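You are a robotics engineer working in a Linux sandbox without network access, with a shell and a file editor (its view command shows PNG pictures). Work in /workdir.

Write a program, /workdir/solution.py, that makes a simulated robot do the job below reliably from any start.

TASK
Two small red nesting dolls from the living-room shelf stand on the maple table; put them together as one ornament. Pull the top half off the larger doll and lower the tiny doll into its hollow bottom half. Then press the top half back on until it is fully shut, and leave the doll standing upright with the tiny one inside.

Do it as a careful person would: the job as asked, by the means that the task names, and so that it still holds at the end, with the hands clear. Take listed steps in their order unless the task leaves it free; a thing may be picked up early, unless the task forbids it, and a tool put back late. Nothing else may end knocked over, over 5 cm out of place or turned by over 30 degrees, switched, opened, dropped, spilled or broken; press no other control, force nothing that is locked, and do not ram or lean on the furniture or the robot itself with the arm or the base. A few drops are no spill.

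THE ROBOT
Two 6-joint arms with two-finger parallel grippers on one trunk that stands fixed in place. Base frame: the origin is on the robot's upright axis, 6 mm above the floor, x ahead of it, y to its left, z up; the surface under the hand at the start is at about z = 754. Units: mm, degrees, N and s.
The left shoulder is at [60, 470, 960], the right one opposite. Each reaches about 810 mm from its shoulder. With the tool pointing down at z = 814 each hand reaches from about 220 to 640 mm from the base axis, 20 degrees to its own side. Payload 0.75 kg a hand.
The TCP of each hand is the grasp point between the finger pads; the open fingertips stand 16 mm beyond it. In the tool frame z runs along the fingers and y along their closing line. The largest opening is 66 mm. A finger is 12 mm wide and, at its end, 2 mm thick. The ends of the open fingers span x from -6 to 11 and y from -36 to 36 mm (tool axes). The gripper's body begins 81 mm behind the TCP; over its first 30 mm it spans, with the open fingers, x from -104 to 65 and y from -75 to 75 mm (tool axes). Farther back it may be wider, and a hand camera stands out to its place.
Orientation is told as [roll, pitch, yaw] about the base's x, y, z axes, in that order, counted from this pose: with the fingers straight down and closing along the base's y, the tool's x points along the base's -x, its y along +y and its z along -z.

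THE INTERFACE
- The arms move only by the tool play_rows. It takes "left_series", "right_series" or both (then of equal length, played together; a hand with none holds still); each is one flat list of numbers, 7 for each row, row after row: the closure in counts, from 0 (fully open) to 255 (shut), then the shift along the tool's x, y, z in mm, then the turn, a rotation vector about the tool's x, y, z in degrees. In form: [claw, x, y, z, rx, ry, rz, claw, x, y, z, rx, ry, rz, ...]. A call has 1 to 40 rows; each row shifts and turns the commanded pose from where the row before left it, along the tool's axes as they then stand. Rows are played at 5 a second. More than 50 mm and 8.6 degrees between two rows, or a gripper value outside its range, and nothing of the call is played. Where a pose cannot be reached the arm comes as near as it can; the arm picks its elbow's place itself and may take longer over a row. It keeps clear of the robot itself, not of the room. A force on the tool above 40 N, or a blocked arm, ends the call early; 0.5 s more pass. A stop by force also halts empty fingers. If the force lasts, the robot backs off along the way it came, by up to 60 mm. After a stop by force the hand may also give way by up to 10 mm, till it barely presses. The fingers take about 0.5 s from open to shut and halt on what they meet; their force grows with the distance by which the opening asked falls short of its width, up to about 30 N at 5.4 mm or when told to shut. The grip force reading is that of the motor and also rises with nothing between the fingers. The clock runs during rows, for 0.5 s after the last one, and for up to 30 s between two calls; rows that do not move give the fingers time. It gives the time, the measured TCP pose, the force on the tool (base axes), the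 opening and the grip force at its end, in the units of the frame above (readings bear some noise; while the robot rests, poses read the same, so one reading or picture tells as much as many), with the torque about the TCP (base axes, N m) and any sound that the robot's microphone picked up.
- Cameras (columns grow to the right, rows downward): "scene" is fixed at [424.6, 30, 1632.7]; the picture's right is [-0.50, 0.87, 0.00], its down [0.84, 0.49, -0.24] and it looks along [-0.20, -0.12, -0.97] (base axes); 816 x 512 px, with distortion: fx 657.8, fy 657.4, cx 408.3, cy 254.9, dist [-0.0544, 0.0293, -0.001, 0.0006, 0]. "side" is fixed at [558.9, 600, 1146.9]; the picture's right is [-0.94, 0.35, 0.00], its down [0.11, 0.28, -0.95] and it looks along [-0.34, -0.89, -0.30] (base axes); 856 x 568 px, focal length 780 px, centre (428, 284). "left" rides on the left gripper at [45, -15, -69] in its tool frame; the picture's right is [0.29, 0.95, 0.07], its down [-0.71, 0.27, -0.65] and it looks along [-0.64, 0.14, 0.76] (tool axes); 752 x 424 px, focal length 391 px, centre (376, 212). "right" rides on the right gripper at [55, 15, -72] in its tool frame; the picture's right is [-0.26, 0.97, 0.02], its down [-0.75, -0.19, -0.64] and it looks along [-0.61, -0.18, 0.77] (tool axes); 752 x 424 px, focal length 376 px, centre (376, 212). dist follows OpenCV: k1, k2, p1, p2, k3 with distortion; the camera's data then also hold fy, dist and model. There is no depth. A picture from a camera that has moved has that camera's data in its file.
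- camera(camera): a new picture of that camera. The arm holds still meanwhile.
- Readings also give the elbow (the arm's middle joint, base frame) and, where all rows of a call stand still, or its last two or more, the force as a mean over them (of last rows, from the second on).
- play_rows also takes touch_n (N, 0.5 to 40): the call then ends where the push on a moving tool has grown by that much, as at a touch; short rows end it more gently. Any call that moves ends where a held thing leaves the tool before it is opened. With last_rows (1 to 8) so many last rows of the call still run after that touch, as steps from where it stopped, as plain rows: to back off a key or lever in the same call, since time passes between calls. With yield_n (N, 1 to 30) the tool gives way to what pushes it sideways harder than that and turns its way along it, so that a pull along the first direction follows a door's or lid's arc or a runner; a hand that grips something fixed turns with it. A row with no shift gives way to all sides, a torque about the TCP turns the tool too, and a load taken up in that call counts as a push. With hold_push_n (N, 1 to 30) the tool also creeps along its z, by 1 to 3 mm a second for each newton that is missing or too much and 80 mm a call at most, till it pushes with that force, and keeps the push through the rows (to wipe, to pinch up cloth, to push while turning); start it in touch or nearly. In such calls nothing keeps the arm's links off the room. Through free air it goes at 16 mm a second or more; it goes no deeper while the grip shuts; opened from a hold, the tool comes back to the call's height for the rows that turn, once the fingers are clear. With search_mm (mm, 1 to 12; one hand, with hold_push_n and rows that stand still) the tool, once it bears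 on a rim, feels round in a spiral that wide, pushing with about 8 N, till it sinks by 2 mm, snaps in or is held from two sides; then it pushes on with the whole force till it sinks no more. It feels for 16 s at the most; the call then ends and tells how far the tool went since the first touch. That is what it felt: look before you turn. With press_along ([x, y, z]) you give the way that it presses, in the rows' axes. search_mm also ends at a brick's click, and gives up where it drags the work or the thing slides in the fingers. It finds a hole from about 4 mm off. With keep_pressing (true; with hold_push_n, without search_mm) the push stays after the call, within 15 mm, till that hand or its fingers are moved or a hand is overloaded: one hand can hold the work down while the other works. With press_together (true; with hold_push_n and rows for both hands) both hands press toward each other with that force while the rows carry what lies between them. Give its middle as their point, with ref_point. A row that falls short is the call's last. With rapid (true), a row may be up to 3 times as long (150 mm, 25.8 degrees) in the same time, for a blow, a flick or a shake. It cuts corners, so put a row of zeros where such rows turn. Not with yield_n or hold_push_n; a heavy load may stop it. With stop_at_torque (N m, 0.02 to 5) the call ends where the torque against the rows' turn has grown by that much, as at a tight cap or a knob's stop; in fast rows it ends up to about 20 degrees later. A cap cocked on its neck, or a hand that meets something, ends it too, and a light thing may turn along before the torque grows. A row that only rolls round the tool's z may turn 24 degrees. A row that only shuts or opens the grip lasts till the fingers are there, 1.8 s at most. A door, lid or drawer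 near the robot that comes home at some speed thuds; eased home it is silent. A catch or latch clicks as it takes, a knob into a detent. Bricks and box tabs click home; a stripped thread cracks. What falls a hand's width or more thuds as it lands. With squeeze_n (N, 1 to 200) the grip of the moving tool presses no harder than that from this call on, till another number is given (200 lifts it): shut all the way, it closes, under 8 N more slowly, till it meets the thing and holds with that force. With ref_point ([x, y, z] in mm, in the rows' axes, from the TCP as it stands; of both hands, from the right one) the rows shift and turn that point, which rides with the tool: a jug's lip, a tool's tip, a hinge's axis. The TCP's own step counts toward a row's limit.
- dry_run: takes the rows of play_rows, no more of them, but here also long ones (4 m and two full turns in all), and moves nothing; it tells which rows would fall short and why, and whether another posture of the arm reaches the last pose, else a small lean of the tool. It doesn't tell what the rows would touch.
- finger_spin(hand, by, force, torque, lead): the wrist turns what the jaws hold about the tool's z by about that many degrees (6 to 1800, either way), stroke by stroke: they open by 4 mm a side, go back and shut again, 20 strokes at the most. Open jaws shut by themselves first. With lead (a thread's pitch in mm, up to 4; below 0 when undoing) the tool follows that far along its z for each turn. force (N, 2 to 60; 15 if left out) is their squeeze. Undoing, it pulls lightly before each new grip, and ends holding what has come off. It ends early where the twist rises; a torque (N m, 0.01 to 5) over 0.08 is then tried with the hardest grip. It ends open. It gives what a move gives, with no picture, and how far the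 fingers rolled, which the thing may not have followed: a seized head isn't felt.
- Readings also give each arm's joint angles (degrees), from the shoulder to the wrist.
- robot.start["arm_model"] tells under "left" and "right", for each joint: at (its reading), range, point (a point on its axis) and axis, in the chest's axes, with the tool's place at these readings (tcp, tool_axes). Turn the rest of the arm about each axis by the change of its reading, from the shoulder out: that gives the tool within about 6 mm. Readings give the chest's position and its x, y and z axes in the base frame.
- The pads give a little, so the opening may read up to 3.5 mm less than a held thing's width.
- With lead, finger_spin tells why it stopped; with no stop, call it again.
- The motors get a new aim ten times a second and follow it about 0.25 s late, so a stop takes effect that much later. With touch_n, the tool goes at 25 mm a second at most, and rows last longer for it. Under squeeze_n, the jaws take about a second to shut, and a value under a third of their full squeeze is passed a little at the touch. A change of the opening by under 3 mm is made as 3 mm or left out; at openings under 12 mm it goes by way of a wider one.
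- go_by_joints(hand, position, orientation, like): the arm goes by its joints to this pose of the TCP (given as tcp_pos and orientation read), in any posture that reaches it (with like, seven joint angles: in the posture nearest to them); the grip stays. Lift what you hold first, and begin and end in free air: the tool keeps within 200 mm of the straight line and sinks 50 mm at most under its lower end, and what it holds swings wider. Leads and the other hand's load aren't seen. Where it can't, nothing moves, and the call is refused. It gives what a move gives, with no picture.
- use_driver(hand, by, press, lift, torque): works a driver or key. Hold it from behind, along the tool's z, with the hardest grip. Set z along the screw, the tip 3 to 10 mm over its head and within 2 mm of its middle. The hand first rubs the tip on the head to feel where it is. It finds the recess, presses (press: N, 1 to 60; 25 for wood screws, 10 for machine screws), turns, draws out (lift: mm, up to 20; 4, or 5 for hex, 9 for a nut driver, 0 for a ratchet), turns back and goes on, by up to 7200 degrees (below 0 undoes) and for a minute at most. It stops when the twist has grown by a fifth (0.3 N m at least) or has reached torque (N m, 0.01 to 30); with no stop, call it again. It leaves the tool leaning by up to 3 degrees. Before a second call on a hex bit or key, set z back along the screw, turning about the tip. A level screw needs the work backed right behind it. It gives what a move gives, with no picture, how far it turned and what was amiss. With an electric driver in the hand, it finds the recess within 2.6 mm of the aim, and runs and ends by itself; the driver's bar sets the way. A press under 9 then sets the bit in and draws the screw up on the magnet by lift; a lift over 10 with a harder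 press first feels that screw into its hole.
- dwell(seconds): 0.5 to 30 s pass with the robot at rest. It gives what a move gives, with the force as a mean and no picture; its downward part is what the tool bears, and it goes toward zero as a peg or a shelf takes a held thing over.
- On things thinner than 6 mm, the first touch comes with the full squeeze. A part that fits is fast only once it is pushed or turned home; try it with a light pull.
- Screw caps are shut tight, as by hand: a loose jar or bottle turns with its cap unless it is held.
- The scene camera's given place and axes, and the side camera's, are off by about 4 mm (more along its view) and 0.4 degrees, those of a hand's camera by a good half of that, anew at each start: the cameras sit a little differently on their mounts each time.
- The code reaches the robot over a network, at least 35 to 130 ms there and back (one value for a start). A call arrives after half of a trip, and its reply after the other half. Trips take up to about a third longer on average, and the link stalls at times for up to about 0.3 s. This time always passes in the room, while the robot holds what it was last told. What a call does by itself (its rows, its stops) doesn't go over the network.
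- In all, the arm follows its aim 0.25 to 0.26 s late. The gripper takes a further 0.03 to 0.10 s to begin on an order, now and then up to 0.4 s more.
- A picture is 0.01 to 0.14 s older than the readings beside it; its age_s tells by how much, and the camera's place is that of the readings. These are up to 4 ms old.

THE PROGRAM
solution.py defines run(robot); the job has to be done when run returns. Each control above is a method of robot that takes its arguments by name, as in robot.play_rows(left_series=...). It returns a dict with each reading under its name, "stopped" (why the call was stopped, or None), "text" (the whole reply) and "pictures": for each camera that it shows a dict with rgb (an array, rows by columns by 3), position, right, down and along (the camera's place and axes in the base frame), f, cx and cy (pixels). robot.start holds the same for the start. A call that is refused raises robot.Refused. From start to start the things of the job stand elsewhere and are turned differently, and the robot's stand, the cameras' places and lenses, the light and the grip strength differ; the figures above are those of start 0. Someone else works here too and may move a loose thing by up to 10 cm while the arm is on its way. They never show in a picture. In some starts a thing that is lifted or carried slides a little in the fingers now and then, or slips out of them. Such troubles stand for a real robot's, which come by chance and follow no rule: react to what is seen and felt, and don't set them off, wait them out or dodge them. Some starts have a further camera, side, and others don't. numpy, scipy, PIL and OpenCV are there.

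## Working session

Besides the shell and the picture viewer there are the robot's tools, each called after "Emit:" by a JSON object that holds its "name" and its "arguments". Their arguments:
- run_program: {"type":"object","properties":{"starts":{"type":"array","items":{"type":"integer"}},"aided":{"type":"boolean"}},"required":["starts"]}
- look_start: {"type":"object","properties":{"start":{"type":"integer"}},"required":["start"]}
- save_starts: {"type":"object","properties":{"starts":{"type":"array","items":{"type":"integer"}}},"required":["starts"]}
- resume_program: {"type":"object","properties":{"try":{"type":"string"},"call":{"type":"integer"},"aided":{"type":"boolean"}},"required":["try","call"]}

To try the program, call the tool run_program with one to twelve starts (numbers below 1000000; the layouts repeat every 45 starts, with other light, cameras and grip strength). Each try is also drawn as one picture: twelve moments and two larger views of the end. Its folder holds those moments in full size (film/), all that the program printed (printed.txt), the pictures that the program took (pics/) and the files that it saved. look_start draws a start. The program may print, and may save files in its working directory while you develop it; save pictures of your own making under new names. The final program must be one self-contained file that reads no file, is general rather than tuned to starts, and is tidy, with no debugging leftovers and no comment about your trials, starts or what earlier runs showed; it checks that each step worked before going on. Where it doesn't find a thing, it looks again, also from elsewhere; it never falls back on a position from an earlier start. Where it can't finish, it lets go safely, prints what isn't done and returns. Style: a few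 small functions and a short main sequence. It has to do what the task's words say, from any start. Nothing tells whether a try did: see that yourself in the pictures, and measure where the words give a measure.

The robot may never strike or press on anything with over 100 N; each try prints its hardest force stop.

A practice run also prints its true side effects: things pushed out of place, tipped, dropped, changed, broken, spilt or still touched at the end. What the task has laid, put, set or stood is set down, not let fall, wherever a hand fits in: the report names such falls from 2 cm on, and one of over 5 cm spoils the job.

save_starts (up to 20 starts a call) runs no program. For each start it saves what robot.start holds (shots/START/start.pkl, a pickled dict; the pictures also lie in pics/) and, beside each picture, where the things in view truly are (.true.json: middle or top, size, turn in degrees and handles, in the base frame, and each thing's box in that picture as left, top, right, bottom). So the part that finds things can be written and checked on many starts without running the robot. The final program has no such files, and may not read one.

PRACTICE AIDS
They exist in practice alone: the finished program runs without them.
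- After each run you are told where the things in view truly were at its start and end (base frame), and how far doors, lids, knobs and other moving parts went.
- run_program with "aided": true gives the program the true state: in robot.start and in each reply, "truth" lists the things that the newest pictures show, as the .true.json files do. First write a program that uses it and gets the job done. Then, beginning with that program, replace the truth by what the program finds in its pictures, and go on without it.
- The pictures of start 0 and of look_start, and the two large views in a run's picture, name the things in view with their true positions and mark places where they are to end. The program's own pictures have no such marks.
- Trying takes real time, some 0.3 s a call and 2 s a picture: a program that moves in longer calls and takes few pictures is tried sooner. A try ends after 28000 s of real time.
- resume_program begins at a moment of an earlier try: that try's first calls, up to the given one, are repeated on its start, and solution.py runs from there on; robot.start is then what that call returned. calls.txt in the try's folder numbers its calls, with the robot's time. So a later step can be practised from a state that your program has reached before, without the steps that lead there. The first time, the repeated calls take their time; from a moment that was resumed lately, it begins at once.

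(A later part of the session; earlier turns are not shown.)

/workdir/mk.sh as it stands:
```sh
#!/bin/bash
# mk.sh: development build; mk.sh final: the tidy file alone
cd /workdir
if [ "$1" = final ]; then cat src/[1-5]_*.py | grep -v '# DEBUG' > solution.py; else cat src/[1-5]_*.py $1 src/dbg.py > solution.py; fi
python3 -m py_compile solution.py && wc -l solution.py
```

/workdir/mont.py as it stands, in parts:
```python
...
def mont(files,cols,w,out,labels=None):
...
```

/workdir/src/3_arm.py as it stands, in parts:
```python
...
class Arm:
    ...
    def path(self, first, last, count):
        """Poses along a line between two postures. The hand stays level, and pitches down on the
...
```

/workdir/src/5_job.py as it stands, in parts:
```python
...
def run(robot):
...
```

Emit:
{"name": "run_program", "arguments": {"starts": [159,160,161,162,163,164,165,166,167,169,170,171], "aided": true}}

```text
start 159: the program ran to its end; ended at 369 s after 281 calls; force stops 0; side effects: none; picture: runs/084_start159/film.png
truly, at the start (base frame, mm): second smallest nesting doll middle [429.0, 97.0, 779.0], turned 108.0 degrees; smallest nesting doll middle [506.0, 25.0, 784.0], turned 137.0 degrees; top of the second smallest nesting doll middle [429.0, 97.0, 807.0], turned 108.0 degrees; tea timer middle [651.0, 234.0, 827.0], turned 145.0 degrees; tumbler middle [554.0, 471.0, 811.0], turned 86.0 degrees; poetry book middle [606.0, -179.0, 798.0], turned 71.0 degrees; travel book middle [606.0, -179.0, 777.0], turned 84.0 degrees; mug middle [557.0, 570.0, 812.0], turned -148.0 degrees
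truly, at the end (base frame, mm): second smallest nesting doll middle [430.0, 98.0, 779.0], turned 106.0 degrees; smallest nesting doll middle [430.0, 98.0, 788.0], turned -170.0 degrees; top of the second smallest nesting doll middle [430.0, 98.0, 807.0], turned -52.0 degrees; tumbler middle [554.0, 471.0, 811.0], turned 86.0 degrees; poetry book middle [606.0, -179.0, 798.0], turned 71.0 degrees; travel book middle [606.0, -179.0, 777.0], turned 84.0 degrees; tea timer middle [651.0, 234.0, 827.0], turned 145.0 degrees; mug middle [557.0, 570.0, 812.0], turned -148.0 degrees
pop 77.6; Trouble: the right camera does not show the tiny doll where it should be; snap 337.8; Done: the doll stands shut, with the tiny one inside.

start 160: the program ran to its end; ended at 220 s after 190 calls; force stops 0; side effects: none; picture: runs/084_start160/film.png
truly, at the start (base frame, mm): second smallest nesting doll middle [488.0, -46.0, 783.0], turned 75.0 degrees; smallest nesting doll middle [462.0, -229.0, 787.0], turned -37.0 degrees; top of the second smallest nesting doll middle [488.0, -46.0, 808.0], turned 75.0 degrees; poetry book middle [659.0, -404.0, 802.0], turned 59.0 degrees; tumbler middle [678.0, 250.0, 815.0], turned 37.0 degrees; travel book middle [659.0, -404.0, 781.0], turned 72.0 degrees; tea timer middle [737.0, 101.0, 832.0], turned 85.0 degrees
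truly, at the end (base frame, mm): second smallest nesting doll middle [488.0, -45.0, 783.0], turned 74.0 degrees; smallest nesting doll middle [489.0, -46.0, 790.0], turned -38.0 degrees; top of the second smallest nesting doll middle [488.0, -45.0, 808.0], turned 73.0 degrees; poetry book middle [659.0, -404.0, 802.0], turned 59.0 degrees; tumbler middle [678.0, 250.0, 815.0], turned 37.0 degrees; travel book middle [659.0, -404.0, 781.0], turned 72.0 degrees
pop 72.6; snap 190.1; Done: the doll stands shut, with the tiny one inside.

start 161: the program ran to its end; ended at 297 s after 228 calls; force stops 0; side effects: none; picture: runs/084_start161/film.png
truly, at the start (base frame, mm): second smallest nesting doll middle [441.0, 51.0, 781.0], turned 101.0 degrees; smallest nesting doll middle [361.0, -56.0, 785.0], turned 129.0 degrees; top of the second smallest nesting doll middle [441.0, 51.0, 805.0], turned 101.0 degrees
truly, at the end (base frame, mm): second smallest nesting doll middle [443.0, 52.0, 781.0], turned 101.0 degrees; smallest nesting doll middle [443.0, 53.0, 788.0], turned 130.0 degrees; top of the second smallest nesting doll middle [443.0, 52.0, 805.0], turned 97.0 degrees; tumbler middle [582.0, 333.0, 814.0], turned 37.0 degrees; poetry book middle [671.0, -287.0, 801.0], turned 72.0 degrees; tea timer middle [681.0, 191.0, 830.0], turned 132.0 degrees; travel book middle [672.0, -287.0, 780.0], turned 85.0 degrees
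pop 42.1; Trouble: the fingers have gripped the seam; snap 54.8; pop 125.2; snap 265.7; Done: the doll stands shut, with the tiny one inside.

start 162: the program ran to its end; ended at 224 s after 182 calls; force stops 0; side effects: none; picture: runs/084_start162/film.png
truly, at the start (base frame, mm): second smallest nesting doll middle [511.0, 57.0, 782.0], turned 76.0 degrees; smallest nesting doll middle [501.0, -23.0, 786.0], turned 82.0 degrees; top of the second smallest nesting doll middle [511.0, 57.0, 808.0], turned 76.0 degrees
truly, at the end (base frame, mm): second smallest nesting doll middle [511.0, 56.0, 782.0], turned 77.0 degrees; smallest nesting doll middle [511.0, 57.0, 790.0], turned 70.0 degrees; top of the second smallest nesting doll middle [511.0, 56.0, 808.0], turned 78.0 degrees; tumbler middle [610.0, 395.0, 815.0], turned 61.0 degrees; poetry book middle [656.0, -286.0, 802.0], turned 44.0 degrees; travel book middle [657.0, -286.0, 781.0], turned 57.0 degrees; tea timer middle [716.0, 226.0, 832.0], turned 94.0 degrees
pop 71.8; snap 192.5; Done: the doll stands shut, with the tiny one inside.

start 163: the program ran to its end; ended at 230 s after 195 calls; force stops 0; side effects: none; picture: runs/084_start163/film.png
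truly, at the start (base frame, mm): second smallest nesting doll middle [411.0, 109.0, 780.0], turned 86.0 degrees; smallest nesting doll middle [307.0, 21.0, 784.0], turned -24.0 degrees; top of the second smallest nesting doll middle [411.0, 109.0, 807.0], turned 86.0 degrees; tea timer middle [658.0, 298.0, 828.0], turned 83.0 degrees; poetry book middle [567.0, -213.0, 799.0], turned 90.0 degrees; tumbler middle [550.0, 469.0, 812.0], turned 43.0 degrees; travel book middle [567.0, -213.0, 778.0], turned 103.0 degrees
truly, at the end (base frame, mm): second smallest nesting doll middle [410.0, 104.0, 780.0], turned 88.0 degrees; smallest nesting doll middle [411.0, 104.0, 788.0], turned -26.0 degrees; top of the second smallest nesting doll middle [410.0, 104.0, 807.0], turned 85.0 degrees; poetry book middle [567.0, -213.0, 799.0], turned 90.0 degrees; travel book middle [567.0, -213.0, 778.0], turned 103.0 degrees; tumbler middle [550.0, 469.0, 812.0], turned 43.0 degrees; tea timer middle [658.0, 298.0, 828.0], turned 83.0 degrees; napkin middle [606.0, -472.0, 768.0], its own corners [[717.0, -563.0, 766.0], [716.0, -557.0, 768.0], [709.0, -560.0, 769.0], [706.0, -563.0, 770.0]], 26% lying open; mug middle [564.0, 571.0, 813.0], turned -174.0 degrees
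snap 200.3; Done: the doll stands shut, with the tiny one inside.

start 164: the program ran to its end; ended at 214 s after 186 calls; force stops 0; side effects: none; picture: runs/084_start164/film.png
truly, at the start (base frame, mm): second smallest nesting doll middle [446.0, -14.0, 769.0], turned 68.0 degrees; smallest nesting doll middle [372.0, -61.0, 773.0], turned 170.0 degrees; top of the second smallest nesting doll middle [446.0, -14.0, 795.0], turned 68.0 degrees; tumbler middle [648.0, 311.0, 802.0], turned 114.0 degrees; tea timer middle [720.0, 131.0, 819.0], turned 85.0 degrees
truly, at the end (base frame, mm): second smallest nesting doll middle [447.0, -14.0, 769.0], turned 83.0 degrees; smallest nesting doll middle [449.0, -13.0, 777.0], turned -154.0 degrees; poetry book middle [586.0, -360.0, 789.0], turned 90.0 degrees; top of the second smallest nesting doll middle [447.0, -14.0, 795.0], turned 67.0 degrees; travel book middle [586.0, -360.0, 768.0], turned 102.0 degrees; tumbler middle [648.0, 311.0, 802.0], turned 114.0 degrees
pop 65.0; snap 183.8; Done: the doll stands shut, with the tiny one inside.

start 165: the program ran to its end; ended at 278 s after 227 calls; force stops 0; side effects: none; picture: runs/084_start165/film.png
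truly, at the start (base frame, mm): second smallest nesting doll middle [431.0, 115.0, 783.0], turned 94.0 degrees; smallest nesting doll middle [520.0, -21.0, 788.0], turned 131.0 degrees; top of the second smallest nesting doll middle [431.0, 115.0, 811.0], turned 94.0 degrees; tea timer middle [638.0, 293.0, 831.0], turned 89.0 degrees; poetry book middle [591.0, -218.0, 802.0], turned 99.0 degrees; travel book middle [591.0, -218.0, 781.0], turned 112.0 degrees; tumbler middle [538.0, 508.0, 815.0], turned 124.0 degrees
truly, at the end (base frame, mm): second smallest nesting doll middle [426.0, 113.0, 783.0], turned 99.0 degrees; smallest nesting doll middle [427.0, 112.0, 792.0], turned 135.0 degrees; top of the second smallest nesting doll middle [426.0, 113.0, 811.0], turned 95.0 degrees; poetry book middle [591.0, -218.0, 802.0], turned 99.0 degrees; travel book middle [591.0, -218.0, 781.0], turned 112.0 degrees; tea timer middle [638.0, 293.0, 831.0], turned 89.0 degrees
pop 76.4; snap 247.2; Done: the doll stands shut, with the tiny one inside.

start 166: the program ran to its end; ended at 317 s after 253 calls; force stops 0; side effects: none; picture: runs/084_start166/film.png
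truly, at the start (base frame, mm): second smallest nesting doll middle [468.0, 148.0, 771.0], turned 110.0 degrees; smallest nesting doll middle [591.0, 130.0, 775.0], turned 160.0 degrees; top of the second smallest nesting doll middle [468.0, 148.0, 798.0], turned 110.0 degrees; tea timer middle [670.0, 321.0, 819.0], turned 52.0 degrees; tumbler middle [588.0, 499.0, 802.0], turned 75.0 degrees
truly, at the end (base frame, mm): second smallest nesting doll middle [466.0, 149.0, 771.0], turned 110.0 degrees; smallest nesting doll middle [467.0, 149.0, 779.0], turned 125.0 degrees; top of the second smallest nesting doll middle [466.0, 149.0, 798.0], turned 112.0 degrees; tea timer middle [670.0, 321.0, 819.0], turned 52.0 degrees; tumbler middle [588.0, 499.0, 802.0], turned 75.0 degrees; poetry book middle [651.0, -149.0, 789.0], turned 49.0 degrees; travel book middle [651.0, -149.0, 768.0], turned 62.0 degrees
pop 77.1; Trouble: the left hand has no good hold of the tiny doll; snap 283.1; Done: the doll stands shut, with the tiny one inside.

start 167: the program ran to its end; ended at 215 s after 175 calls; force stops 0; side effects: none; picture: runs/084_start167/film.png
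truly, at the start (base frame, mm): second smallest nesting doll middle [420.0, -3.0, 770.0], turned 90.0 degrees; smallest nesting doll middle [369.0, -112.0, 774.0], turned 141.0 degrees; top of the second smallest nesting doll middle [420.0, -3.0, 794.0], turned 90.0 degrees; tumbler middle [548.0, 288.0, 803.0], turned 38.0 degrees; tea timer middle [650.0, 196.0, 820.0], turned 126.0 degrees
truly, at the end (base frame, mm): second smallest nesting doll middle [421.0, -4.0, 770.0], turned 90.0 degrees; smallest nesting doll middle [422.0, -5.0, 778.0], turned 143.0 degrees; tumbler middle [548.0, 288.0, 803.0], turned 38.0 degrees; top of the second smallest nesting doll middle [421.0, -4.0, 794.0], turned 91.0 degrees; mug middle [596.0, 425.0, 805.0], turned -157.0 degrees; tea timer middle [650.0, 196.0, 820.0], turned 126.0 degrees; poetry book middle [653.0, -300.0, 790.0], turned 38.0 degrees; travel book middle [653.0, -300.0, 769.0], turned 51.0 degrees; mug middle [530.0, 609.0, 805.0], turned 131.0 degrees
pop 72.8; snap 183.3; Done: the doll stands shut, with the tiny one inside.

start 169: the program ran to its end; ended at 233 s after 174 calls; force stops 0; side effects: none; picture: runs/084_start169/film.png
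truly, at the start (base frame, mm): second smallest nesting doll middle [439.0, 12.0, 770.0], turned 72.0 degrees; smallest nesting doll middle [432.0, -65.0, 774.0], turned 30.0 degrees; top of the second smallest nesting doll middle [439.0, 12.0, 795.0], turned 72.0 degrees; poetry book middle [602.0, -333.0, 789.0], turned 71.0 degrees; travel book middle [602.0, -333.0, 768.0], turned 83.0 degrees; tea timer middle [689.0, 174.0, 819.0], turned 79.0 degrees; tumbler middle [628.0, 297.0, 802.0], turned 84.0 degrees
truly, at the end (base frame, mm): second smallest nesting doll middle [441.0, 11.0, 770.0], turned 108.0 degrees; smallest nesting doll middle [441.0, 9.0, 777.0], turned 105.0 degrees; top of the second smallest nesting doll middle [441.0, 11.0, 795.0], turned 74.0 degrees; poetry book middle [602.0, -333.0, 789.0], turned 71.0 degrees; travel book middle [602.0, -333.0, 768.0], turned 83.0 degrees; tumbler middle [628.0, 297.0, 802.0], turned 84.0 degrees; tea timer middle [689.0, 174.0, 819.0], turned 79.0 degrees
pop 82.2; snap 195.2; Done: the doll stands shut, with the tiny one inside.

start 170: the program ran to its end; ended at 237 s after 188 calls; force stops 0; side effects: none; picture: runs/084_start170/film.png
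truly, at the start (base frame, mm): second smallest nesting doll middle [431.0, 22.0, 768.0], turned 102.0 degrees; smallest nesting doll middle [566.0, -51.0, 772.0], turned 7.0 degrees; top of the second smallest nesting doll middle [431.0, 22.0, 792.0], turned 102.0 degrees; poetry book middle [570.0, -320.0, 787.0], turned 62.0 degrees; tumbler middle [553.0, 380.0, 800.0], turned 144.0 degrees; travel book middle [570.0, -320.0, 766.0], turned 75.0 degrees; tea timer middle [712.0, 229.0, 817.0], turned 44.0 degrees; mug middle [621.0, 461.0, 802.0], turned 169.0 degrees; sugar bowl lid middle [788.0, 295.0, 830.0], turned 64.0 degrees
truly, at the end (base frame, mm): second smallest nesting doll middle [434.0, 21.0, 768.0], turned 105.0 degrees; smallest nesting doll middle [434.0, 21.0, 775.0], turned 10.0 degrees; poetry book middle [570.0, -320.0, 787.0], turned 62.0 degrees; tumbler middle [553.0, 380.0, 800.0], turned 144.0 degrees; travel book middle [570.0, -320.0, 766.0], turned 75.0 degrees; top of the second smallest nesting doll middle [434.0, 21.0, 792.0], turned 99.0 degrees; mug middle [621.0, 461.0, 802.0], turned 169.0 degrees; mug middle [572.0, 555.0, 802.0], turned -154.0 degrees
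pop 91.1; snap 201.9; Done: the doll stands shut, with the tiny one inside.

start 171: the program ran to its end; ended at 213 s after 161 calls; force stops 0; side effects: none; picture: runs/084_start171/film.png
truly, at the start (base frame, mm): second smallest nesting doll middle [447.0, 138.0, 769.0], turned 101.0 degrees; smallest nesting doll middle [528.0, 13.0, 773.0], turned -7.0 degrees; top of the second smallest nesting doll middle [447.0, 138.0, 794.0], turned 101.0 degrees; poetry book middle [622.0, -121.0, 788.0], turned 63.0 degrees; travel book middle [622.0, -121.0, 767.0], turned 76.0 degrees; tea timer middle [673.0, 294.0, 818.0], turned 53.0 degrees; tumbler middle [603.0, 444.0, 801.0], turned 57.0 degrees
truly, at the end (base frame, mm): second smallest nesting doll middle [448.0, 135.0, 769.0], turned 107.0 degrees; smallest nesting doll middle [447.0, 136.0, 777.0], turned 35.0 degrees; top of the second smallest nesting doll middle [448.0, 135.0, 794.0], turned 98.0 degrees; tumbler middle [603.0, 444.0, 801.0], turned 57.0 degrees; tea timer middle [673.0, 294.0, 818.0], turned 53.0 degrees; poetry book middle [622.0, -121.0, 788.0], turned 63.0 degrees; travel book middle [622.0, -121.0, 767.0], turned 76.0 degrees
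pop 61.9; snap 177.6; Done: the doll stands shut, with the tiny one inside.
```

```bash
cd /workdir && for s in 159 160 161 162 163 164 165 166 167 169 170 171; do echo -n "$s: "; grep -h 'light \|SHORT' runs/084_start$s/log.txt | awk '{printf "%s%s ", substr($2,1,2), $NF}'; echo; done; ./L 84.166 'take left tiny' 60 | grep -v '\. l ' | head -36
```

```text
159: la-0.7 la-0.7 ti-0.7 bo-0.7 to-0.7 bo0.0 
160: la-0.9 la0.2 ti-1.6 to-1.4 
161: la-0.2 la-0.9 la0.7 ti-1.4 to-0.7 
162: la-0.7 la0.6 ti-0.6 to-0.7 
163: la-0.5 la0.6 ti-1.1 to-1.1 
164: la-1.1 la1.0 ti-0.8 to-1.1 
165: la-0.6 la0.4 ti-1.8 to-0.9 
166: la-1.9 la-1.0 ti-4.3 ti-2.7 ti-3.9 ti-3.2 ti-2.0 to-1.6 
167: la-1.7 la-0.2 ti-1.9 to-0.9 
169: la-1.3 la0.8 ti-0.8 to-1.6 
170: la-0.7 la0.4 ti-1.8 to-1.1 
171: la-1.0 la-0.7 ti-1.4 to-1.0 
 > take left tiny doll [592.8 124.4 760.0] -80
 . pic 22 sec[466,147,771]/0 sma[591,130,775]/0 top[422,221,772]/0
 . fit tiny doll 0.77 [596.0 122.5 761.9] moved [-3.6 -10.3 1.9] tilt [-2.8 0.8] H 58.4
 . pic 23 sec[466,147,771]/0 sma[591,130,775]/0 top[422,221,772]/0
 . fit tiny doll 0.76 [596.7 128.8 762.9] moved [0.6 6.3 1.0] tilt [-3.4 0.4] H 58.4
 . pic 24 sec[466,147,771]/0 sma[591,130,775]/0 top[422,221,772]/0
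 . fit tiny doll 0.86 [598.6 134.4 763.7] moved [1.9 5.6 0.8] tilt [-3.3 0.9] H 58.4
 . pic 25 sec[466,147,771]/0 sma[591,130,775]/0 top[422,221,772]/0
 . fit tiny doll 0.81 [598.9 134.7 763.9] moved [0.3 0.3 0.2] tilt [-3.1 0.7] H 58.4
 light tiny doll -4.3
 . pic 26 sec[466,147,771]/0 sma[593,131,775]/0 top[422,221,772]/0
 . fit tiny doll 0.83 [600.7 135.3 763.8] moved [1.8 0.7 -0.1] tilt [-3.1 0.8] H 58.4
 . pic 27 sec[466,147,771]/0 sma[593,131,775]/0 top[422,221,772]/0
 . fit tiny doll 0.82 [600.4 135.7 763.7] moved [-0.3 0.3 -0.0] tilt [-3.1 0.8] H 58.4
 light tiny doll -2.7
 . pic 28 sec[466,147,771]/0 sma[595,131,775]/0 top[422,221,772]/0
 . fit tiny doll 0.82 [603.0 135.6 764.1] moved [2.6 -0.1 0.3] tilt [-3.4 0.5] H 58.4
 . pic 29 sec[466,147,771]/0 sma[595,131,775]/0 top[422,221,772]/0
 . fit tiny doll 0.80 [602.9 135.6 763.7] moved [-0.1 0.1 -0.4] tilt [-3.1 0.8] H 58.4
 light tiny doll -3.9
Trouble: the left hand has no good hold of the tiny doll
 > recover
```

```bash
cd /workdir && rm -rf src_084 && cp -r src src_084 && ./mk.sh final && grep -n -i "debug\|truth\|open(['\"]\|pickle\|print(" solution.py
```

```text
1343 solution.py
562:def footprint(place, heading, shape):
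595:            + crowding(footprint(place, heading, HAND_AT_TABLE), arm.obstacles))
601:                + crowding(footprint(place, heading, HAND_AT_TABLE), things)
602:                + crowding(footprint(place, heading, WHOLE_HAND), other_hand)
612:        cost += crowding(footprint(place, heading, HAND_AT_SEAM), things)
617:            cost += crowding(footprint(place, facing, WHOLE_HAND), things)
623:    return NOTHING if plan.alone else footprint(plan.place, plan.holder_heading, WHOLE_HAND)
977:        ways = [footprint(plan.place, plan.heading, HAND_AT_SEAM)]
980:            ways += [footprint(self.places[other], heading, HAND_AT_TABLE), disc(self.places[other], 30)]
1334:            print("Done: the doll stands shut, with the tiny one inside.")
1337:            print(f"Trouble: {trouble}")
1342:    print("Not done:", "the tiny doll is not inside the larger one." if not job.nested else
```

Emit:
{"name": "run_program", "arguments": {"starts": [300,301,302,303,304,305,306,307,308,309,310,311]}}

```text
start 300: the program ran to its end; ended at 1284 s after 786 calls; force stops 6, the hardest at 40 N; side effects: nesting doll tipped; nesting doll was pushed out of place; picture: runs/085_start300/film.png
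truly, at the start (base frame, mm): second smallest nesting doll middle [431.0, 115.0, 783.0], turned 94.0 degrees; smallest nesting doll middle [520.0, -22.0, 788.0], turned 131.0 degrees; top of the second smallest nesting doll middle [431.0, 115.0, 811.0], turned 94.0 degrees; tea timer middle [639.0, 293.0, 831.0], turned 89.0 degrees; poetry book middle [591.0, -218.0, 802.0], turned 99.0 degrees; travel book middle [591.0, -218.0, 781.0], turned 112.0 degrees; tumbler middle [538.0, 508.0, 815.0], turned 124.0 degrees
truly, at the end (base frame, mm): second smallest nesting doll middle [430.0, 177.0, 784.0], turned -121.0 degrees; smallest nesting doll middle [432.0, 168.0, 783.0], turned -174.0 degrees; top of the second smallest nesting doll middle [386.0, 212.0, 781.0], turned -178.0 degrees; tea timer middle [639.0, 293.0, 831.0], turned 89.0 degrees; poetry book middle [591.0, -218.0, 802.0], turned 99.0 degrees; tumbler middle [538.0, 508.0, 815.0], turned 124.0 degrees; travel book middle [591.0, -218.0, 781.0], turned 112.0 degrees; sugar bowl lid middle [810.0, 447.0, 845.0], turned 134.0 degrees
Trouble: the top half has slid in the right hand
Trouble: stopped in row 14 (right hand): the held thing left the tool; the commanded pose is now the measured one
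Trouble: neither hand sees the tiny doll at the bottom half
Trouble: the tiny doll has been moved
Trouble: stopped in row 7 (left hand): the held thing left the tool; the commanded pose is now the measured one
Trouble: the top half had fallen over
Trouble: neither hand sees the top half at the bottom half
Trouble: stopped in row 9 (right hand): the held thing left the tool; the commanded pose is now the measured one
Trouble: stopped in row 4 (left hand): the held thing left the tool; the commanded pose is now the measured one
Trouble: stopped in row 6 (right hand): the force on the tool passed its limit at 40 N (the readings are from after the stop); the commanded pose is now the measured one
Trouble: the top half is nowhere to be seen
Trouble: the left camera does not show the top half where it should be
Trouble: the left hand has no good hold of the top half
Trouble: stopped in row 22 (left hand): the force on the tool passed its limit at 40 N (the readings are from after the stop); the commanded pose is now the measured one
Trouble: stopped in row 4 (left hand): the force on the tool passed its limit at 40 N (the readings are from after the stop); the commanded pose is now the measured one
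Not done: the top is not shut.

start 301: the program ran to its end; ended at 220 s after 175 calls; force stops 0; side effects: none; picture: runs/085_start301/film.png
truly, at the start (base frame, mm): second smallest nesting doll middle [468.0, 148.0, 771.0], turned 110.0 degrees; smallest nesting doll middle [591.0, 130.0, 775.0], turned 160.0 degrees; top of the second smallest nesting doll middle [468.0, 148.0, 798.0], turned 110.0 degrees; poetry book middle [651.0, -149.0, 789.0], turned 49.0 degrees; tea timer middle [670.0, 321.0, 819.0], turned 52.0 degrees; tumbler middle [588.0, 499.0, 802.0], turned 75.0 degrees; travel book middle [651.0, -149.0, 768.0], turned 62.0 degrees
truly, at the end (base frame, mm): second smallest nesting doll middle [465.0, 150.0, 771.0], turned 110.0 degrees; smallest nesting doll middle [464.0, 149.0, 779.0], turned 138.0 degrees; top of the second smallest nesting doll middle [465.0, 150.0, 798.0], turned 108.0 degrees; tea timer middle [670.0, 321.0, 819.0], turned 52.0 degrees; tumbler middle [588.0, 499.0, 802.0], turned 75.0 degrees; poetry book middle [651.0, -149.0, 789.0], turned 49.0 degrees; travel book middle [651.0, -149.0, 768.0], turned 62.0 degrees
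Done: the doll stands shut, with the tiny one inside.

start 302: the program ran to its end; ended at 201 s after 163 calls; force stops 0; side effects: none; picture: runs/085_start302/film.png
truly, at the start (base frame, mm): second smallest nesting doll middle [420.0, -3.0, 770.0], turned 90.0 degrees; smallest nesting doll middle [369.0, -112.0, 774.0], turned 141.0 degrees; top of the second smallest nesting doll middle [420.0, -3.0, 794.0], turned 90.0 degrees; tumbler middle [548.0, 288.0, 803.0], turned 38.0 degrees; tea timer middle [650.0, 196.0, 820.0], turned 126.0 degrees; mug middle [595.0, 426.0, 805.0], turned -157.0 degrees; teaspoon middle [697.0, 324.0, 764.0], turned 73.0 degrees
truly, at the end (base frame, mm): second smallest nesting doll middle [422.0, -4.0, 770.0], turned 97.0 degrees; smallest nesting doll middle [421.0, -4.0, 778.0], turned 147.0 degrees; tumbler middle [548.0, 288.0, 803.0], turned 38.0 degrees; top of the second smallest nesting doll middle [422.0, -4.0, 794.0], turned 89.0 degrees; mug middle [595.0, 426.0, 805.0], turned -157.0 degrees; tea timer middle [650.0, 196.0, 820.0], turned 126.0 degrees; poetry book middle [653.0, -300.0, 790.0], turned 38.0 degrees; travel book middle [653.0, -300.0, 769.0], turned 51.0 degrees
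Done: the doll stands shut, with the tiny one inside.

start 303: the program ran to its end; ended at 803 s after 477 calls; force stops 2, the hardest at 40 N; side effects: none; picture: runs/085_start303/film.png
truly, at the start (base frame, mm): second smallest nesting doll middle [573.0, -672.0, 778.0], turned 48.0 degrees; smallest nesting doll middle [570.0, -616.0, 782.0], turned 149.0 degrees
truly, at the end (base frame, mm): second smallest nesting doll middle [576.0, -676.0, 778.0], turned 63.0 degrees; smallest nesting doll middle [578.0, -676.0, 787.0], turned -83.0 degrees
Trouble: stopped in row 3 (right hand): the force on the tool passed its limit at 40 N (the readings are from after the stop); the commanded pose is now the measured one
Trouble: stopped in row 3 (right hand): the force on the tool passed its limit at 40 N (the readings are from after the stop); the commanded pose is now the measured one
Trouble: the tiny doll is not where it was
Trouble: the tiny doll is not where it was
Trouble: the tiny doll is not where it was
Trouble: the tiny doll is not where it was
Trouble: the tiny doll is not where it was
Trouble: the tiny doll is not where it was
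Trouble: the tiny doll is not where it was
Trouble: the tiny doll is not where it was
Done: the doll stands shut, with the tiny one inside.

start 304: the program ran to its end; ended at 256 s after 198 calls; force stops 0; side effects: none; picture: runs/085_start304/film.png
truly, at the start (base frame, mm): second smallest nesting doll middle [439.0, 12.0, 770.0], turned 72.0 degrees; smallest nesting doll middle [432.0, -65.0, 774.0], turned 30.0 degrees; top of the second smallest nesting doll middle [439.0, 12.0, 795.0], turned 72.0 degrees; tumbler middle [628.0, 297.0, 802.0], turned 84.0 degrees; tea timer middle [689.0, 174.0, 819.0], turned 79.0 degrees
truly, at the end (base frame, mm): second smallest nesting doll middle [438.0, 9.0, 770.0], turned 60.0 degrees; smallest nesting doll middle [437.0, 7.0, 777.0], turned 56.0 degrees; poetry book middle [602.0, -333.0, 789.0], turned 71.0 degrees; top of the second smallest nesting doll middle [438.0, 9.0, 795.0], turned 69.0 degrees; travel book middle [602.0, -333.0, 768.0], turned 83.0 degrees; tumbler middle [628.0, 297.0, 802.0], turned 84.0 degrees; tea timer middle [689.0, 174.0, 819.0], turned 79.0 degrees
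Done: the doll stands shut, with the tiny one inside.

start 305: the program ran to its end; ended at 264 s after 209 calls; force stops 0; side effects: none; picture: runs/085_start305/film.png
truly, at the start (base frame, mm): second smallest nesting doll middle [431.0, 22.0, 768.0], turned 102.0 degrees; smallest nesting doll middle [566.0, -51.0, 772.0], turned 7.0 degrees; top of the second smallest nesting doll middle [431.0, 22.0, 792.0], turned 102.0 degrees; tumbler middle [553.0, 380.0, 800.0], turned 144.0 degrees; tea timer middle [712.0, 229.0, 817.0], turned 44.0 degrees
truly, at the end (base frame, mm): second smallest nesting doll middle [434.0, 23.0, 768.0], turned 95.0 degrees; smallest nesting doll middle [433.0, 23.0, 775.0], turned 6.0 degrees; poetry book middle [570.0, -320.0, 787.0], turned 62.0 degrees; travel book middle [570.0, -320.0, 766.0], turned 75.0 degrees; top of the second smallest nesting doll middle [434.0, 23.0, 792.0], turned 98.0 degrees
Done: the doll stands shut, with the tiny one inside.

start 306: the program ran to its end; ended at 235 s after 183 calls; force stops 0; side effects: none; picture: runs/085_start306/film.png
truly, at the start (base frame, mm): second smallest nesting doll middle [448.0, 138.0, 769.0], turned 101.0 degrees; smallest nesting doll middle [528.0, 13.0, 773.0], turned -7.0 degrees; top of the second smallest nesting doll middle [448.0, 138.0, 794.0], turned 101.0 degrees; tea timer middle [673.0, 293.0, 818.0], turned 53.0 degrees; poetry book middle [622.0, -121.0, 788.0], turned 63.0 degrees
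truly, at the end (base frame, mm): second smallest nesting doll middle [446.0, 137.0, 769.0], turned 100.0 degrees; smallest nesting doll middle [446.0, 138.0, 777.0], turned 26.0 degrees; top of the second smallest nesting doll middle [446.0, 137.0, 794.0], turned 101.0 degrees; tumbler middle [603.0, 444.0, 801.0], turned 57.0 degrees; tea timer middle [673.0, 293.0, 818.0], turned 53.0 degrees; poetry book middle [622.0, -121.0, 788.0], turned 63.0 degrees; travel book middle [622.0, -122.0, 767.0], turned 76.0 degrees
Done: the doll stands shut, with the tiny one inside.

start 307: the program ran to its end; ended at 226 s after 177 calls; force stops 0; side effects: none; picture: runs/085_start307/film.png
truly, at the start (base frame, mm): second smallest nesting doll middle [484.0, 90.0, 769.0], turned 88.0 degrees; smallest nesting doll middle [487.0, -65.0, 773.0], turned -89.0 degrees; top of the second smallest nesting doll middle [484.0, 90.0, 796.0], turned 88.0 degrees; poetry book middle [632.0, -238.0, 787.0], turned 41.0 degrees; travel book middle [632.0, -238.0, 766.0], turned 54.0 degrees; tumbler middle [555.0, 390.0, 800.0], turned 142.0 degrees
truly, at the end (base frame, mm): second smallest nesting doll middle [482.0, 90.0, 769.0], turned 86.0 degrees; smallest nesting doll middle [482.0, 90.0, 777.0], turned -96.0 degrees; top of the second smallest nesting doll middle [482.0, 90.0, 796.0], turned 82.0 degrees; tumbler middle [555.0, 390.0, 800.0], turned 142.0 degrees; poetry book middle [632.0, -238.0, 787.0], turned 41.0 degrees; travel book middle [632.0, -238.0, 766.0], turned 54.0 degrees; tea timer middle [706.0, 266.0, 817.0], turned 98.0 degrees
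Done: the doll stands shut, with the tiny one inside.

start 308: the program ran to its end; ended at 236 s after 190 calls; force stops 0; side effects: none; picture: runs/085_start308/film.png
truly, at the start (base frame, mm): second smallest nesting doll middle [519.0, 63.0, 779.0], turned 84.0 degrees; smallest nesting doll middle [397.0, -38.0, 783.0], turned -52.0 degrees; top of the second smallest nesting doll middle [519.0, 63.0, 806.0], turned 84.0 degrees
truly, at the end (base frame, mm): second smallest nesting doll middle [520.0, 62.0, 779.0], turned 85.0 degrees; smallest nesting doll middle [520.0, 61.0, 788.0], turned -8.0 degrees; top of the second smallest nesting doll middle [520.0, 62.0, 806.0], turned 86.0 degrees; tumbler middle [626.0, 349.0, 811.0], turned 129.0 degrees; poetry book middle [665.0, -246.0, 798.0], turned 82.0 degrees; travel book middle [665.0, -246.0, 777.0], turned 95.0 degrees
Done: the doll stands shut, with the tiny one inside.

start 309: the program ran to its end; ended at 398 s after 276 calls; force stops 0; side effects: none; picture: runs/085_start309/film.png
truly, at the start (base frame, mm): second smallest nesting doll middle [423.0, 1.0, 775.0], turned 106.0 degrees; smallest nesting doll middle [380.0, 9.0, 780.0], turned 28.0 degrees; top of the second smallest nesting doll middle [423.0, 1.0, 802.0], turned 106.0 degrees; tumbler middle [551.0, 258.0, 807.0], turned 97.0 degrees; poetry book middle [582.0, -264.0, 794.0], turned 99.0 degrees; travel book middle [582.0, -264.0, 773.0], turned 112.0 degrees; tea timer middle [675.0, 108.0, 824.0], turned 139.0 degrees
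truly, at the end (base frame, mm): second smallest nesting doll middle [421.0, -4.0, 775.0], turned 107.0 degrees; smallest nesting doll middle [423.0, -4.0, 784.0], turned -38.0 degrees; tumbler middle [551.0, 258.0, 807.0], turned 97.0 degrees; poetry book middle [582.0, -264.0, 794.0], turned 99.0 degrees; travel book middle [582.0, -264.0, 773.0], turned 112.0 degrees; top of the second smallest nesting doll middle [421.0, -4.0, 802.0], turned 31.0 degrees; mug middle [586.0, 426.0, 809.0], turned -149.0 degrees; mug middle [573.0, 568.0, 809.0], turned -167.0 degrees; tea timer middle [675.0, 108.0, 824.0], turned 139.0 degrees
Trouble: the fingers have gripped the seam
Trouble: there is no table under the larger doll
Done: the doll stands shut, with the tiny one inside.

start 310: the program ran to its end; ended at 1302 s after 783 calls; force stops 0; side effects: nesting doll tipped; nesting doll was pushed out of place; picture: runs/085_start310/film.png
truly, at the start (base frame, mm): second smallest nesting doll middle [443.0, 40.0, 766.0], turned 77.0 degrees; smallest nesting doll middle [323.0, -89.0, 770.0], turned 34.0 degrees; top of the second smallest nesting doll middle [443.0, 40.0, 792.0], turned 77.0 degrees; tumbler middle [505.0, 374.0, 799.0], turned 101.0 degrees; tea timer middle [648.0, 194.0, 815.0], turned 51.0 degrees; poetry book middle [673.0, -304.0, 786.0], turned 103.0 degrees; travel book middle [673.0, -304.0, 765.0], turned 116.0 degrees
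truly, at the end (base frame, mm): second smallest nesting doll middle [454.0, 3.0, 768.0], turned -173.0 degrees; smallest nesting doll middle [456.0, -15.0, 765.0], turned -112.0 degrees; tumbler middle [505.0, 374.0, 799.0], turned 101.0 degrees; top of the second smallest nesting doll middle [398.0, -105.0, 764.0], turned -22.0 degrees; tea timer middle [648.0, 194.0, 815.0], turned 51.0 degrees; poetry book middle [673.0, -304.0, 786.0], turned 103.0 degrees; mug middle [602.0, 518.0, 800.0], turned 168.0 degrees; travel book middle [673.0, -304.0, 765.0], turned 116.0 degrees; teaspoon middle [671.0, 387.0, 760.0], turned 120.0 degrees
Trouble: stopped in row 6 (right hand): the held thing left the tool; the commanded pose is now the measured one
Trouble: the right camera does not show the top half where it should be
Trouble: the top half had fallen over
Trouble: the left camera does not show the bottom half where it should be
Trouble: the top half is nowhere to be seen
Trouble: the right hand cannot get to [410. -68. 885.]
Trouble: the right hand cannot get to [410. -69. 886.]
Trouble: the right hand cannot get to [406. -68. 887.]
Trouble: the right hand cannot get to [409. -69. 886.]
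Trouble: the right hand cannot get to [410. -68. 885.]
Trouble: the right hand cannot get to [411. -68. 885.]
Trouble: the right hand cannot get to [410. -68. 885.]
Trouble: the right hand cannot get to [411. -68. 885.]
Trouble: the right hand cannot get to [406. -68. 888.]
Trouble: the right hand cannot get to [411. -69. 885.]
Not done: the top is not shut.

start 311: the program ran to its end; ended at 234 s after 178 calls; force stops 0; side effects: none; picture: runs/085_start311/film.png
truly, at the start (base frame, mm): second smallest nesting doll middle [500.0, -28.0, 776.0], turned 92.0 degrees; smallest nesting doll middle [504.0, -209.0, 780.0], turned -12.0 degrees; top of the second smallest nesting doll middle [500.0, -28.0, 802.0], turned 92.0 degrees; tumbler middle [670.0, 273.0, 809.0], turned 125.0 degrees
truly, at the end (base frame, mm): second smallest nesting doll middle [499.0, -29.0, 776.0], turned 91.0 degrees; smallest nesting doll middle [498.0, -28.0, 784.0], turned 57.0 degrees; top of the second smallest nesting doll middle [499.0, -29.0, 802.0], turned 95.0 degrees; poetry book middle [623.0, -301.0, 796.0], turned 35.0 degrees; travel book middle [623.0, -301.0, 775.0], turned 48.0 degrees; tumbler middle [670.0, 273.0, 809.0], turned 125.0 degrees; mug middle [679.0, 395.0, 810.0], turned 141.0 degrees
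Done: the doll stands shut, with the tiny one inside.
```

View /workdir/runs/085_start310/film.png

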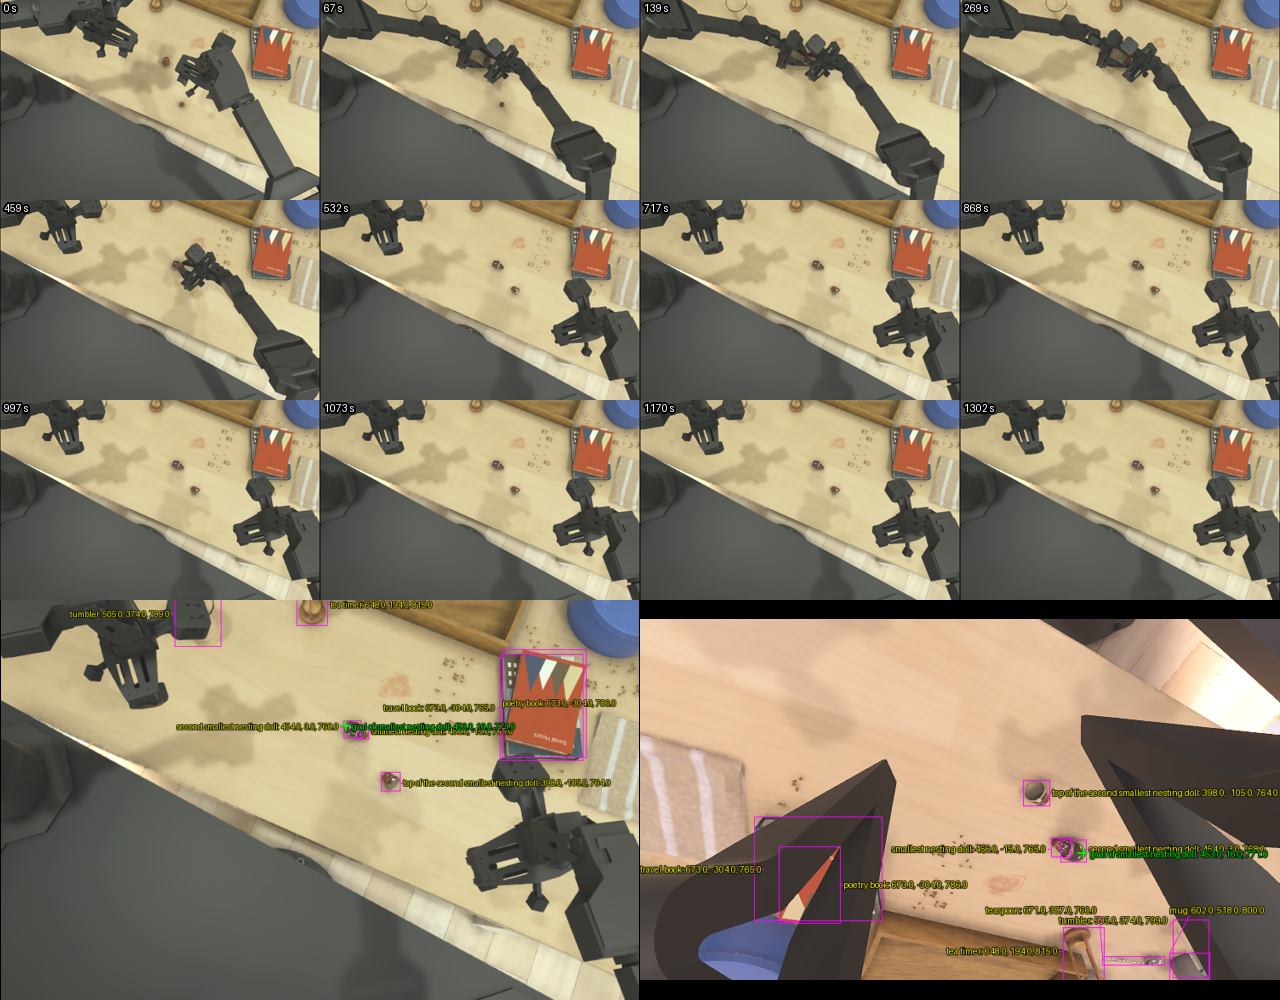

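```bash
cd /workdir && ls runs/085_start310/pics | grep png | tr '\n' ' ' | sed 's/.png//g' | cut -c1-1500; echo; ls runs/085_start310/pics | head -4; cat runs/085_start310/pics/$(ls runs/085_start310/pics | grep json | sed -n 8p); grep -v 'play_rows$\|camera$' runs/085_start310/calls.txt | head; cat mont.py
```

```text
000_left 000_right 000_scene 000_side 001_scene 005_right 011_right 015_right 019_right 023_right 027_right 030_right 039_right 042_right 048_left 054_left 056_left 066_left 069_left 071_right 074_right 075_left 076_scene 086_left 088_scene 092_right 097_right 100_right 113_right 117_right 123_right 124_left 129_right 130_left 138_right 139_left 150_left 151_scene 163_right 167_right 171_right 181_right 189_left 193_left 196_left 198_left 201_left 207_right 208_left 213_right 214_left 216_right 217_left 219_right 220_left 222_right 223_left 225_right 226_left 238_right 239_left 241_right 242_left 245_right 246_left 248_right 249_left 251_right 252_left 254_right 255_left 258_right 259_left 261_right 262_left 270_right 271_scene 274_right 284_left 286_scene 289_right 298_scene 303_right 305_right 307_right 311_right 316_right 339_right 342_scene 349_right 353_right 357_right 361_right 369_left 373_scene 378_left 381_left 388_right 390_scene 394_scene 395_left 399_scene 400_left 404_scene 405_left 422_left 425_scene 432_right 437_scene 463_right 466_scene 473_right 478_scene 504_right 507_scene 514_right 519_scene 545_right 548_scene 555_right 560_scene 586_right 589_scene 596_right 601_scene 627_right 630_scene 637_right 642_scene 667_right 671_scene 678_right 683_scene 708_right 712_scene 719_right 724_scene 749_right 752_scene 759_right 764_scene 789_right 792_scene 799_right 804_scene 829_right 

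000_left.json
000_left.png
000_right.json
000_right.png
{"position": [412.9, -41.6, 796.5], "right": [-0.9317, 0.3508, 0.0939], "down": [0.1315, 0.085, 0.9877], "along": [0.3385, 0.9326, -0.1254], "f": 346.4, "cx": 376.0, "cy": 212.0, "age_s": 0.037}import sys,cv2,numpy as np
def mont(files,cols,w,out,labels=None):
    ims=[]
    for i,f in enumerate(files):
        im=cv2.imread(f) if isinstance(f,str) else f
        h=int(im.shape[0]*w/im.shape[1]); im=cv2.resize(im,(w,h),interpolation=cv2.INTER_AREA if w<im.shape[1] else cv2.INTER_CUBIC)
        if labels: cv2.putText(im,str(labels[i]),(3,14),0,0.5,(0,255,0),1)
        ims.append(im)
    H=max(i.shape[0] for i in ims)
    ims=[np.pad(i,((0,H-i.shape[0]),(0,0),(0,0))) for i in ims]
    while len(ims)%cols: ims.append(np.zeros_like(ims[0]))
    cv2.imwrite(out,np.vstack([np.hstack(ims[i:i+cols]) for i in range(0,len(ims),cols)]))
```

```bash
cd /workdir && cat > mp.py <<'E'
# mp.py run.start a-b [side]: montage of a try's saved pictures
import sys,glob,cv2,os
from mont import mont
r,s=sys.argv[1].split('.'); a,b=map(int,sys.argv[2].split('-')); side=sys.argv[3] if len(sys.argv)>3 else ''
F=[f for f in sorted(glob.glob('runs/%s_start%s/pics/*%s.png'%(r.zfill(3),s,side))) if a<=int(os.path.basename(f).split('_')[0])<=b]
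ims=[cv2.imread(f)[:,100:-100] if 'scene' in f else cv2.imread(f)[::-1,::-1][:,110:-110].copy() for f in F]
c=4 if len(F)<=8 else 6 if len(F)<=30 else 8
mont(ims,c,1560//c,'pics/m.png',[os.path.basename(f)[:-4] for f in F])
E
python3 mp.py 85.310 207-290
```

```text
(no output)
```

View /workdir/pics/m.png

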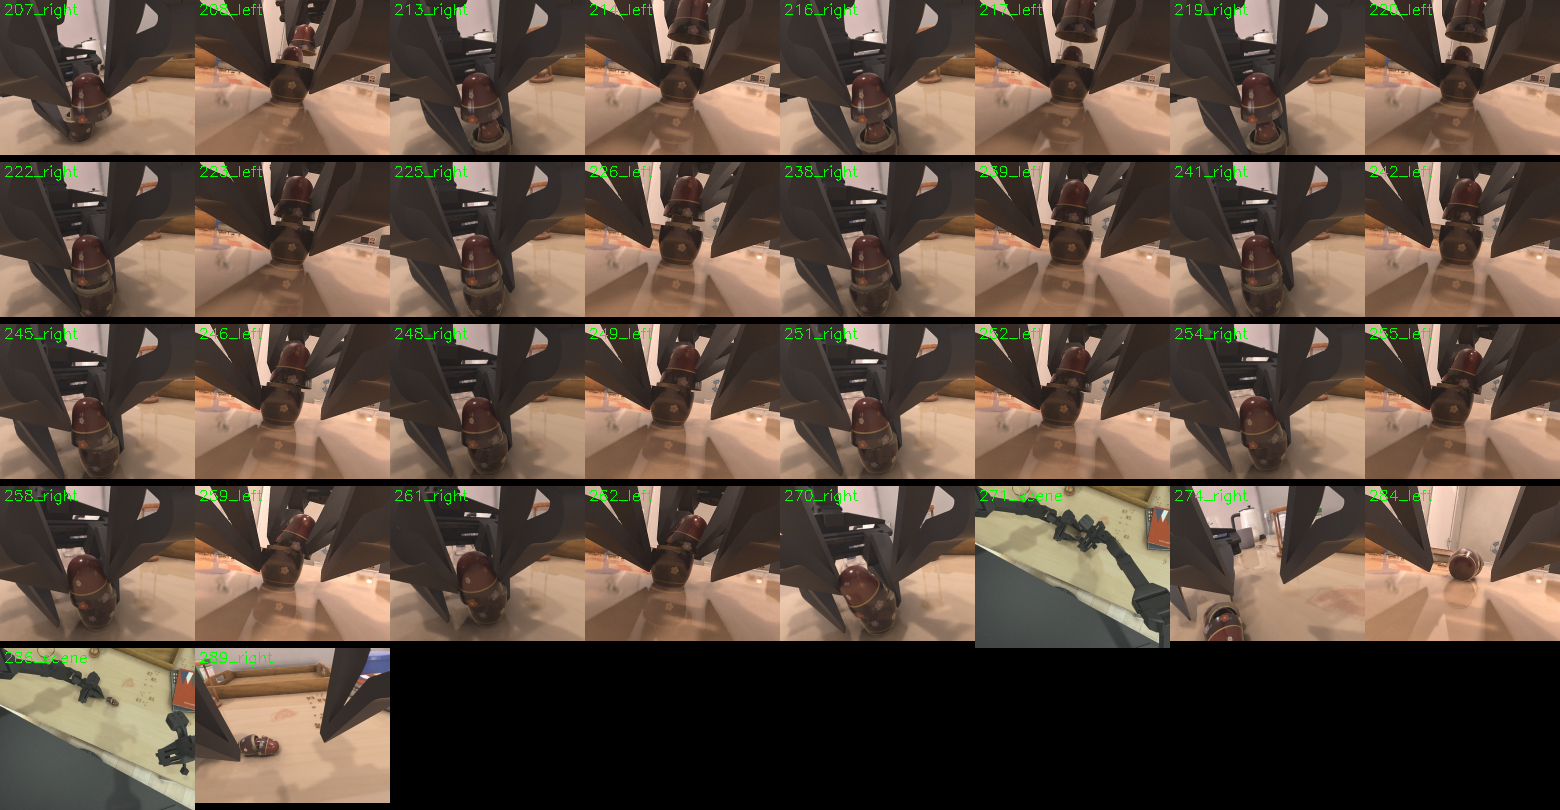

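```bash
cd /workdir && ./mk.sh
```

```text
1413 solution.py
```

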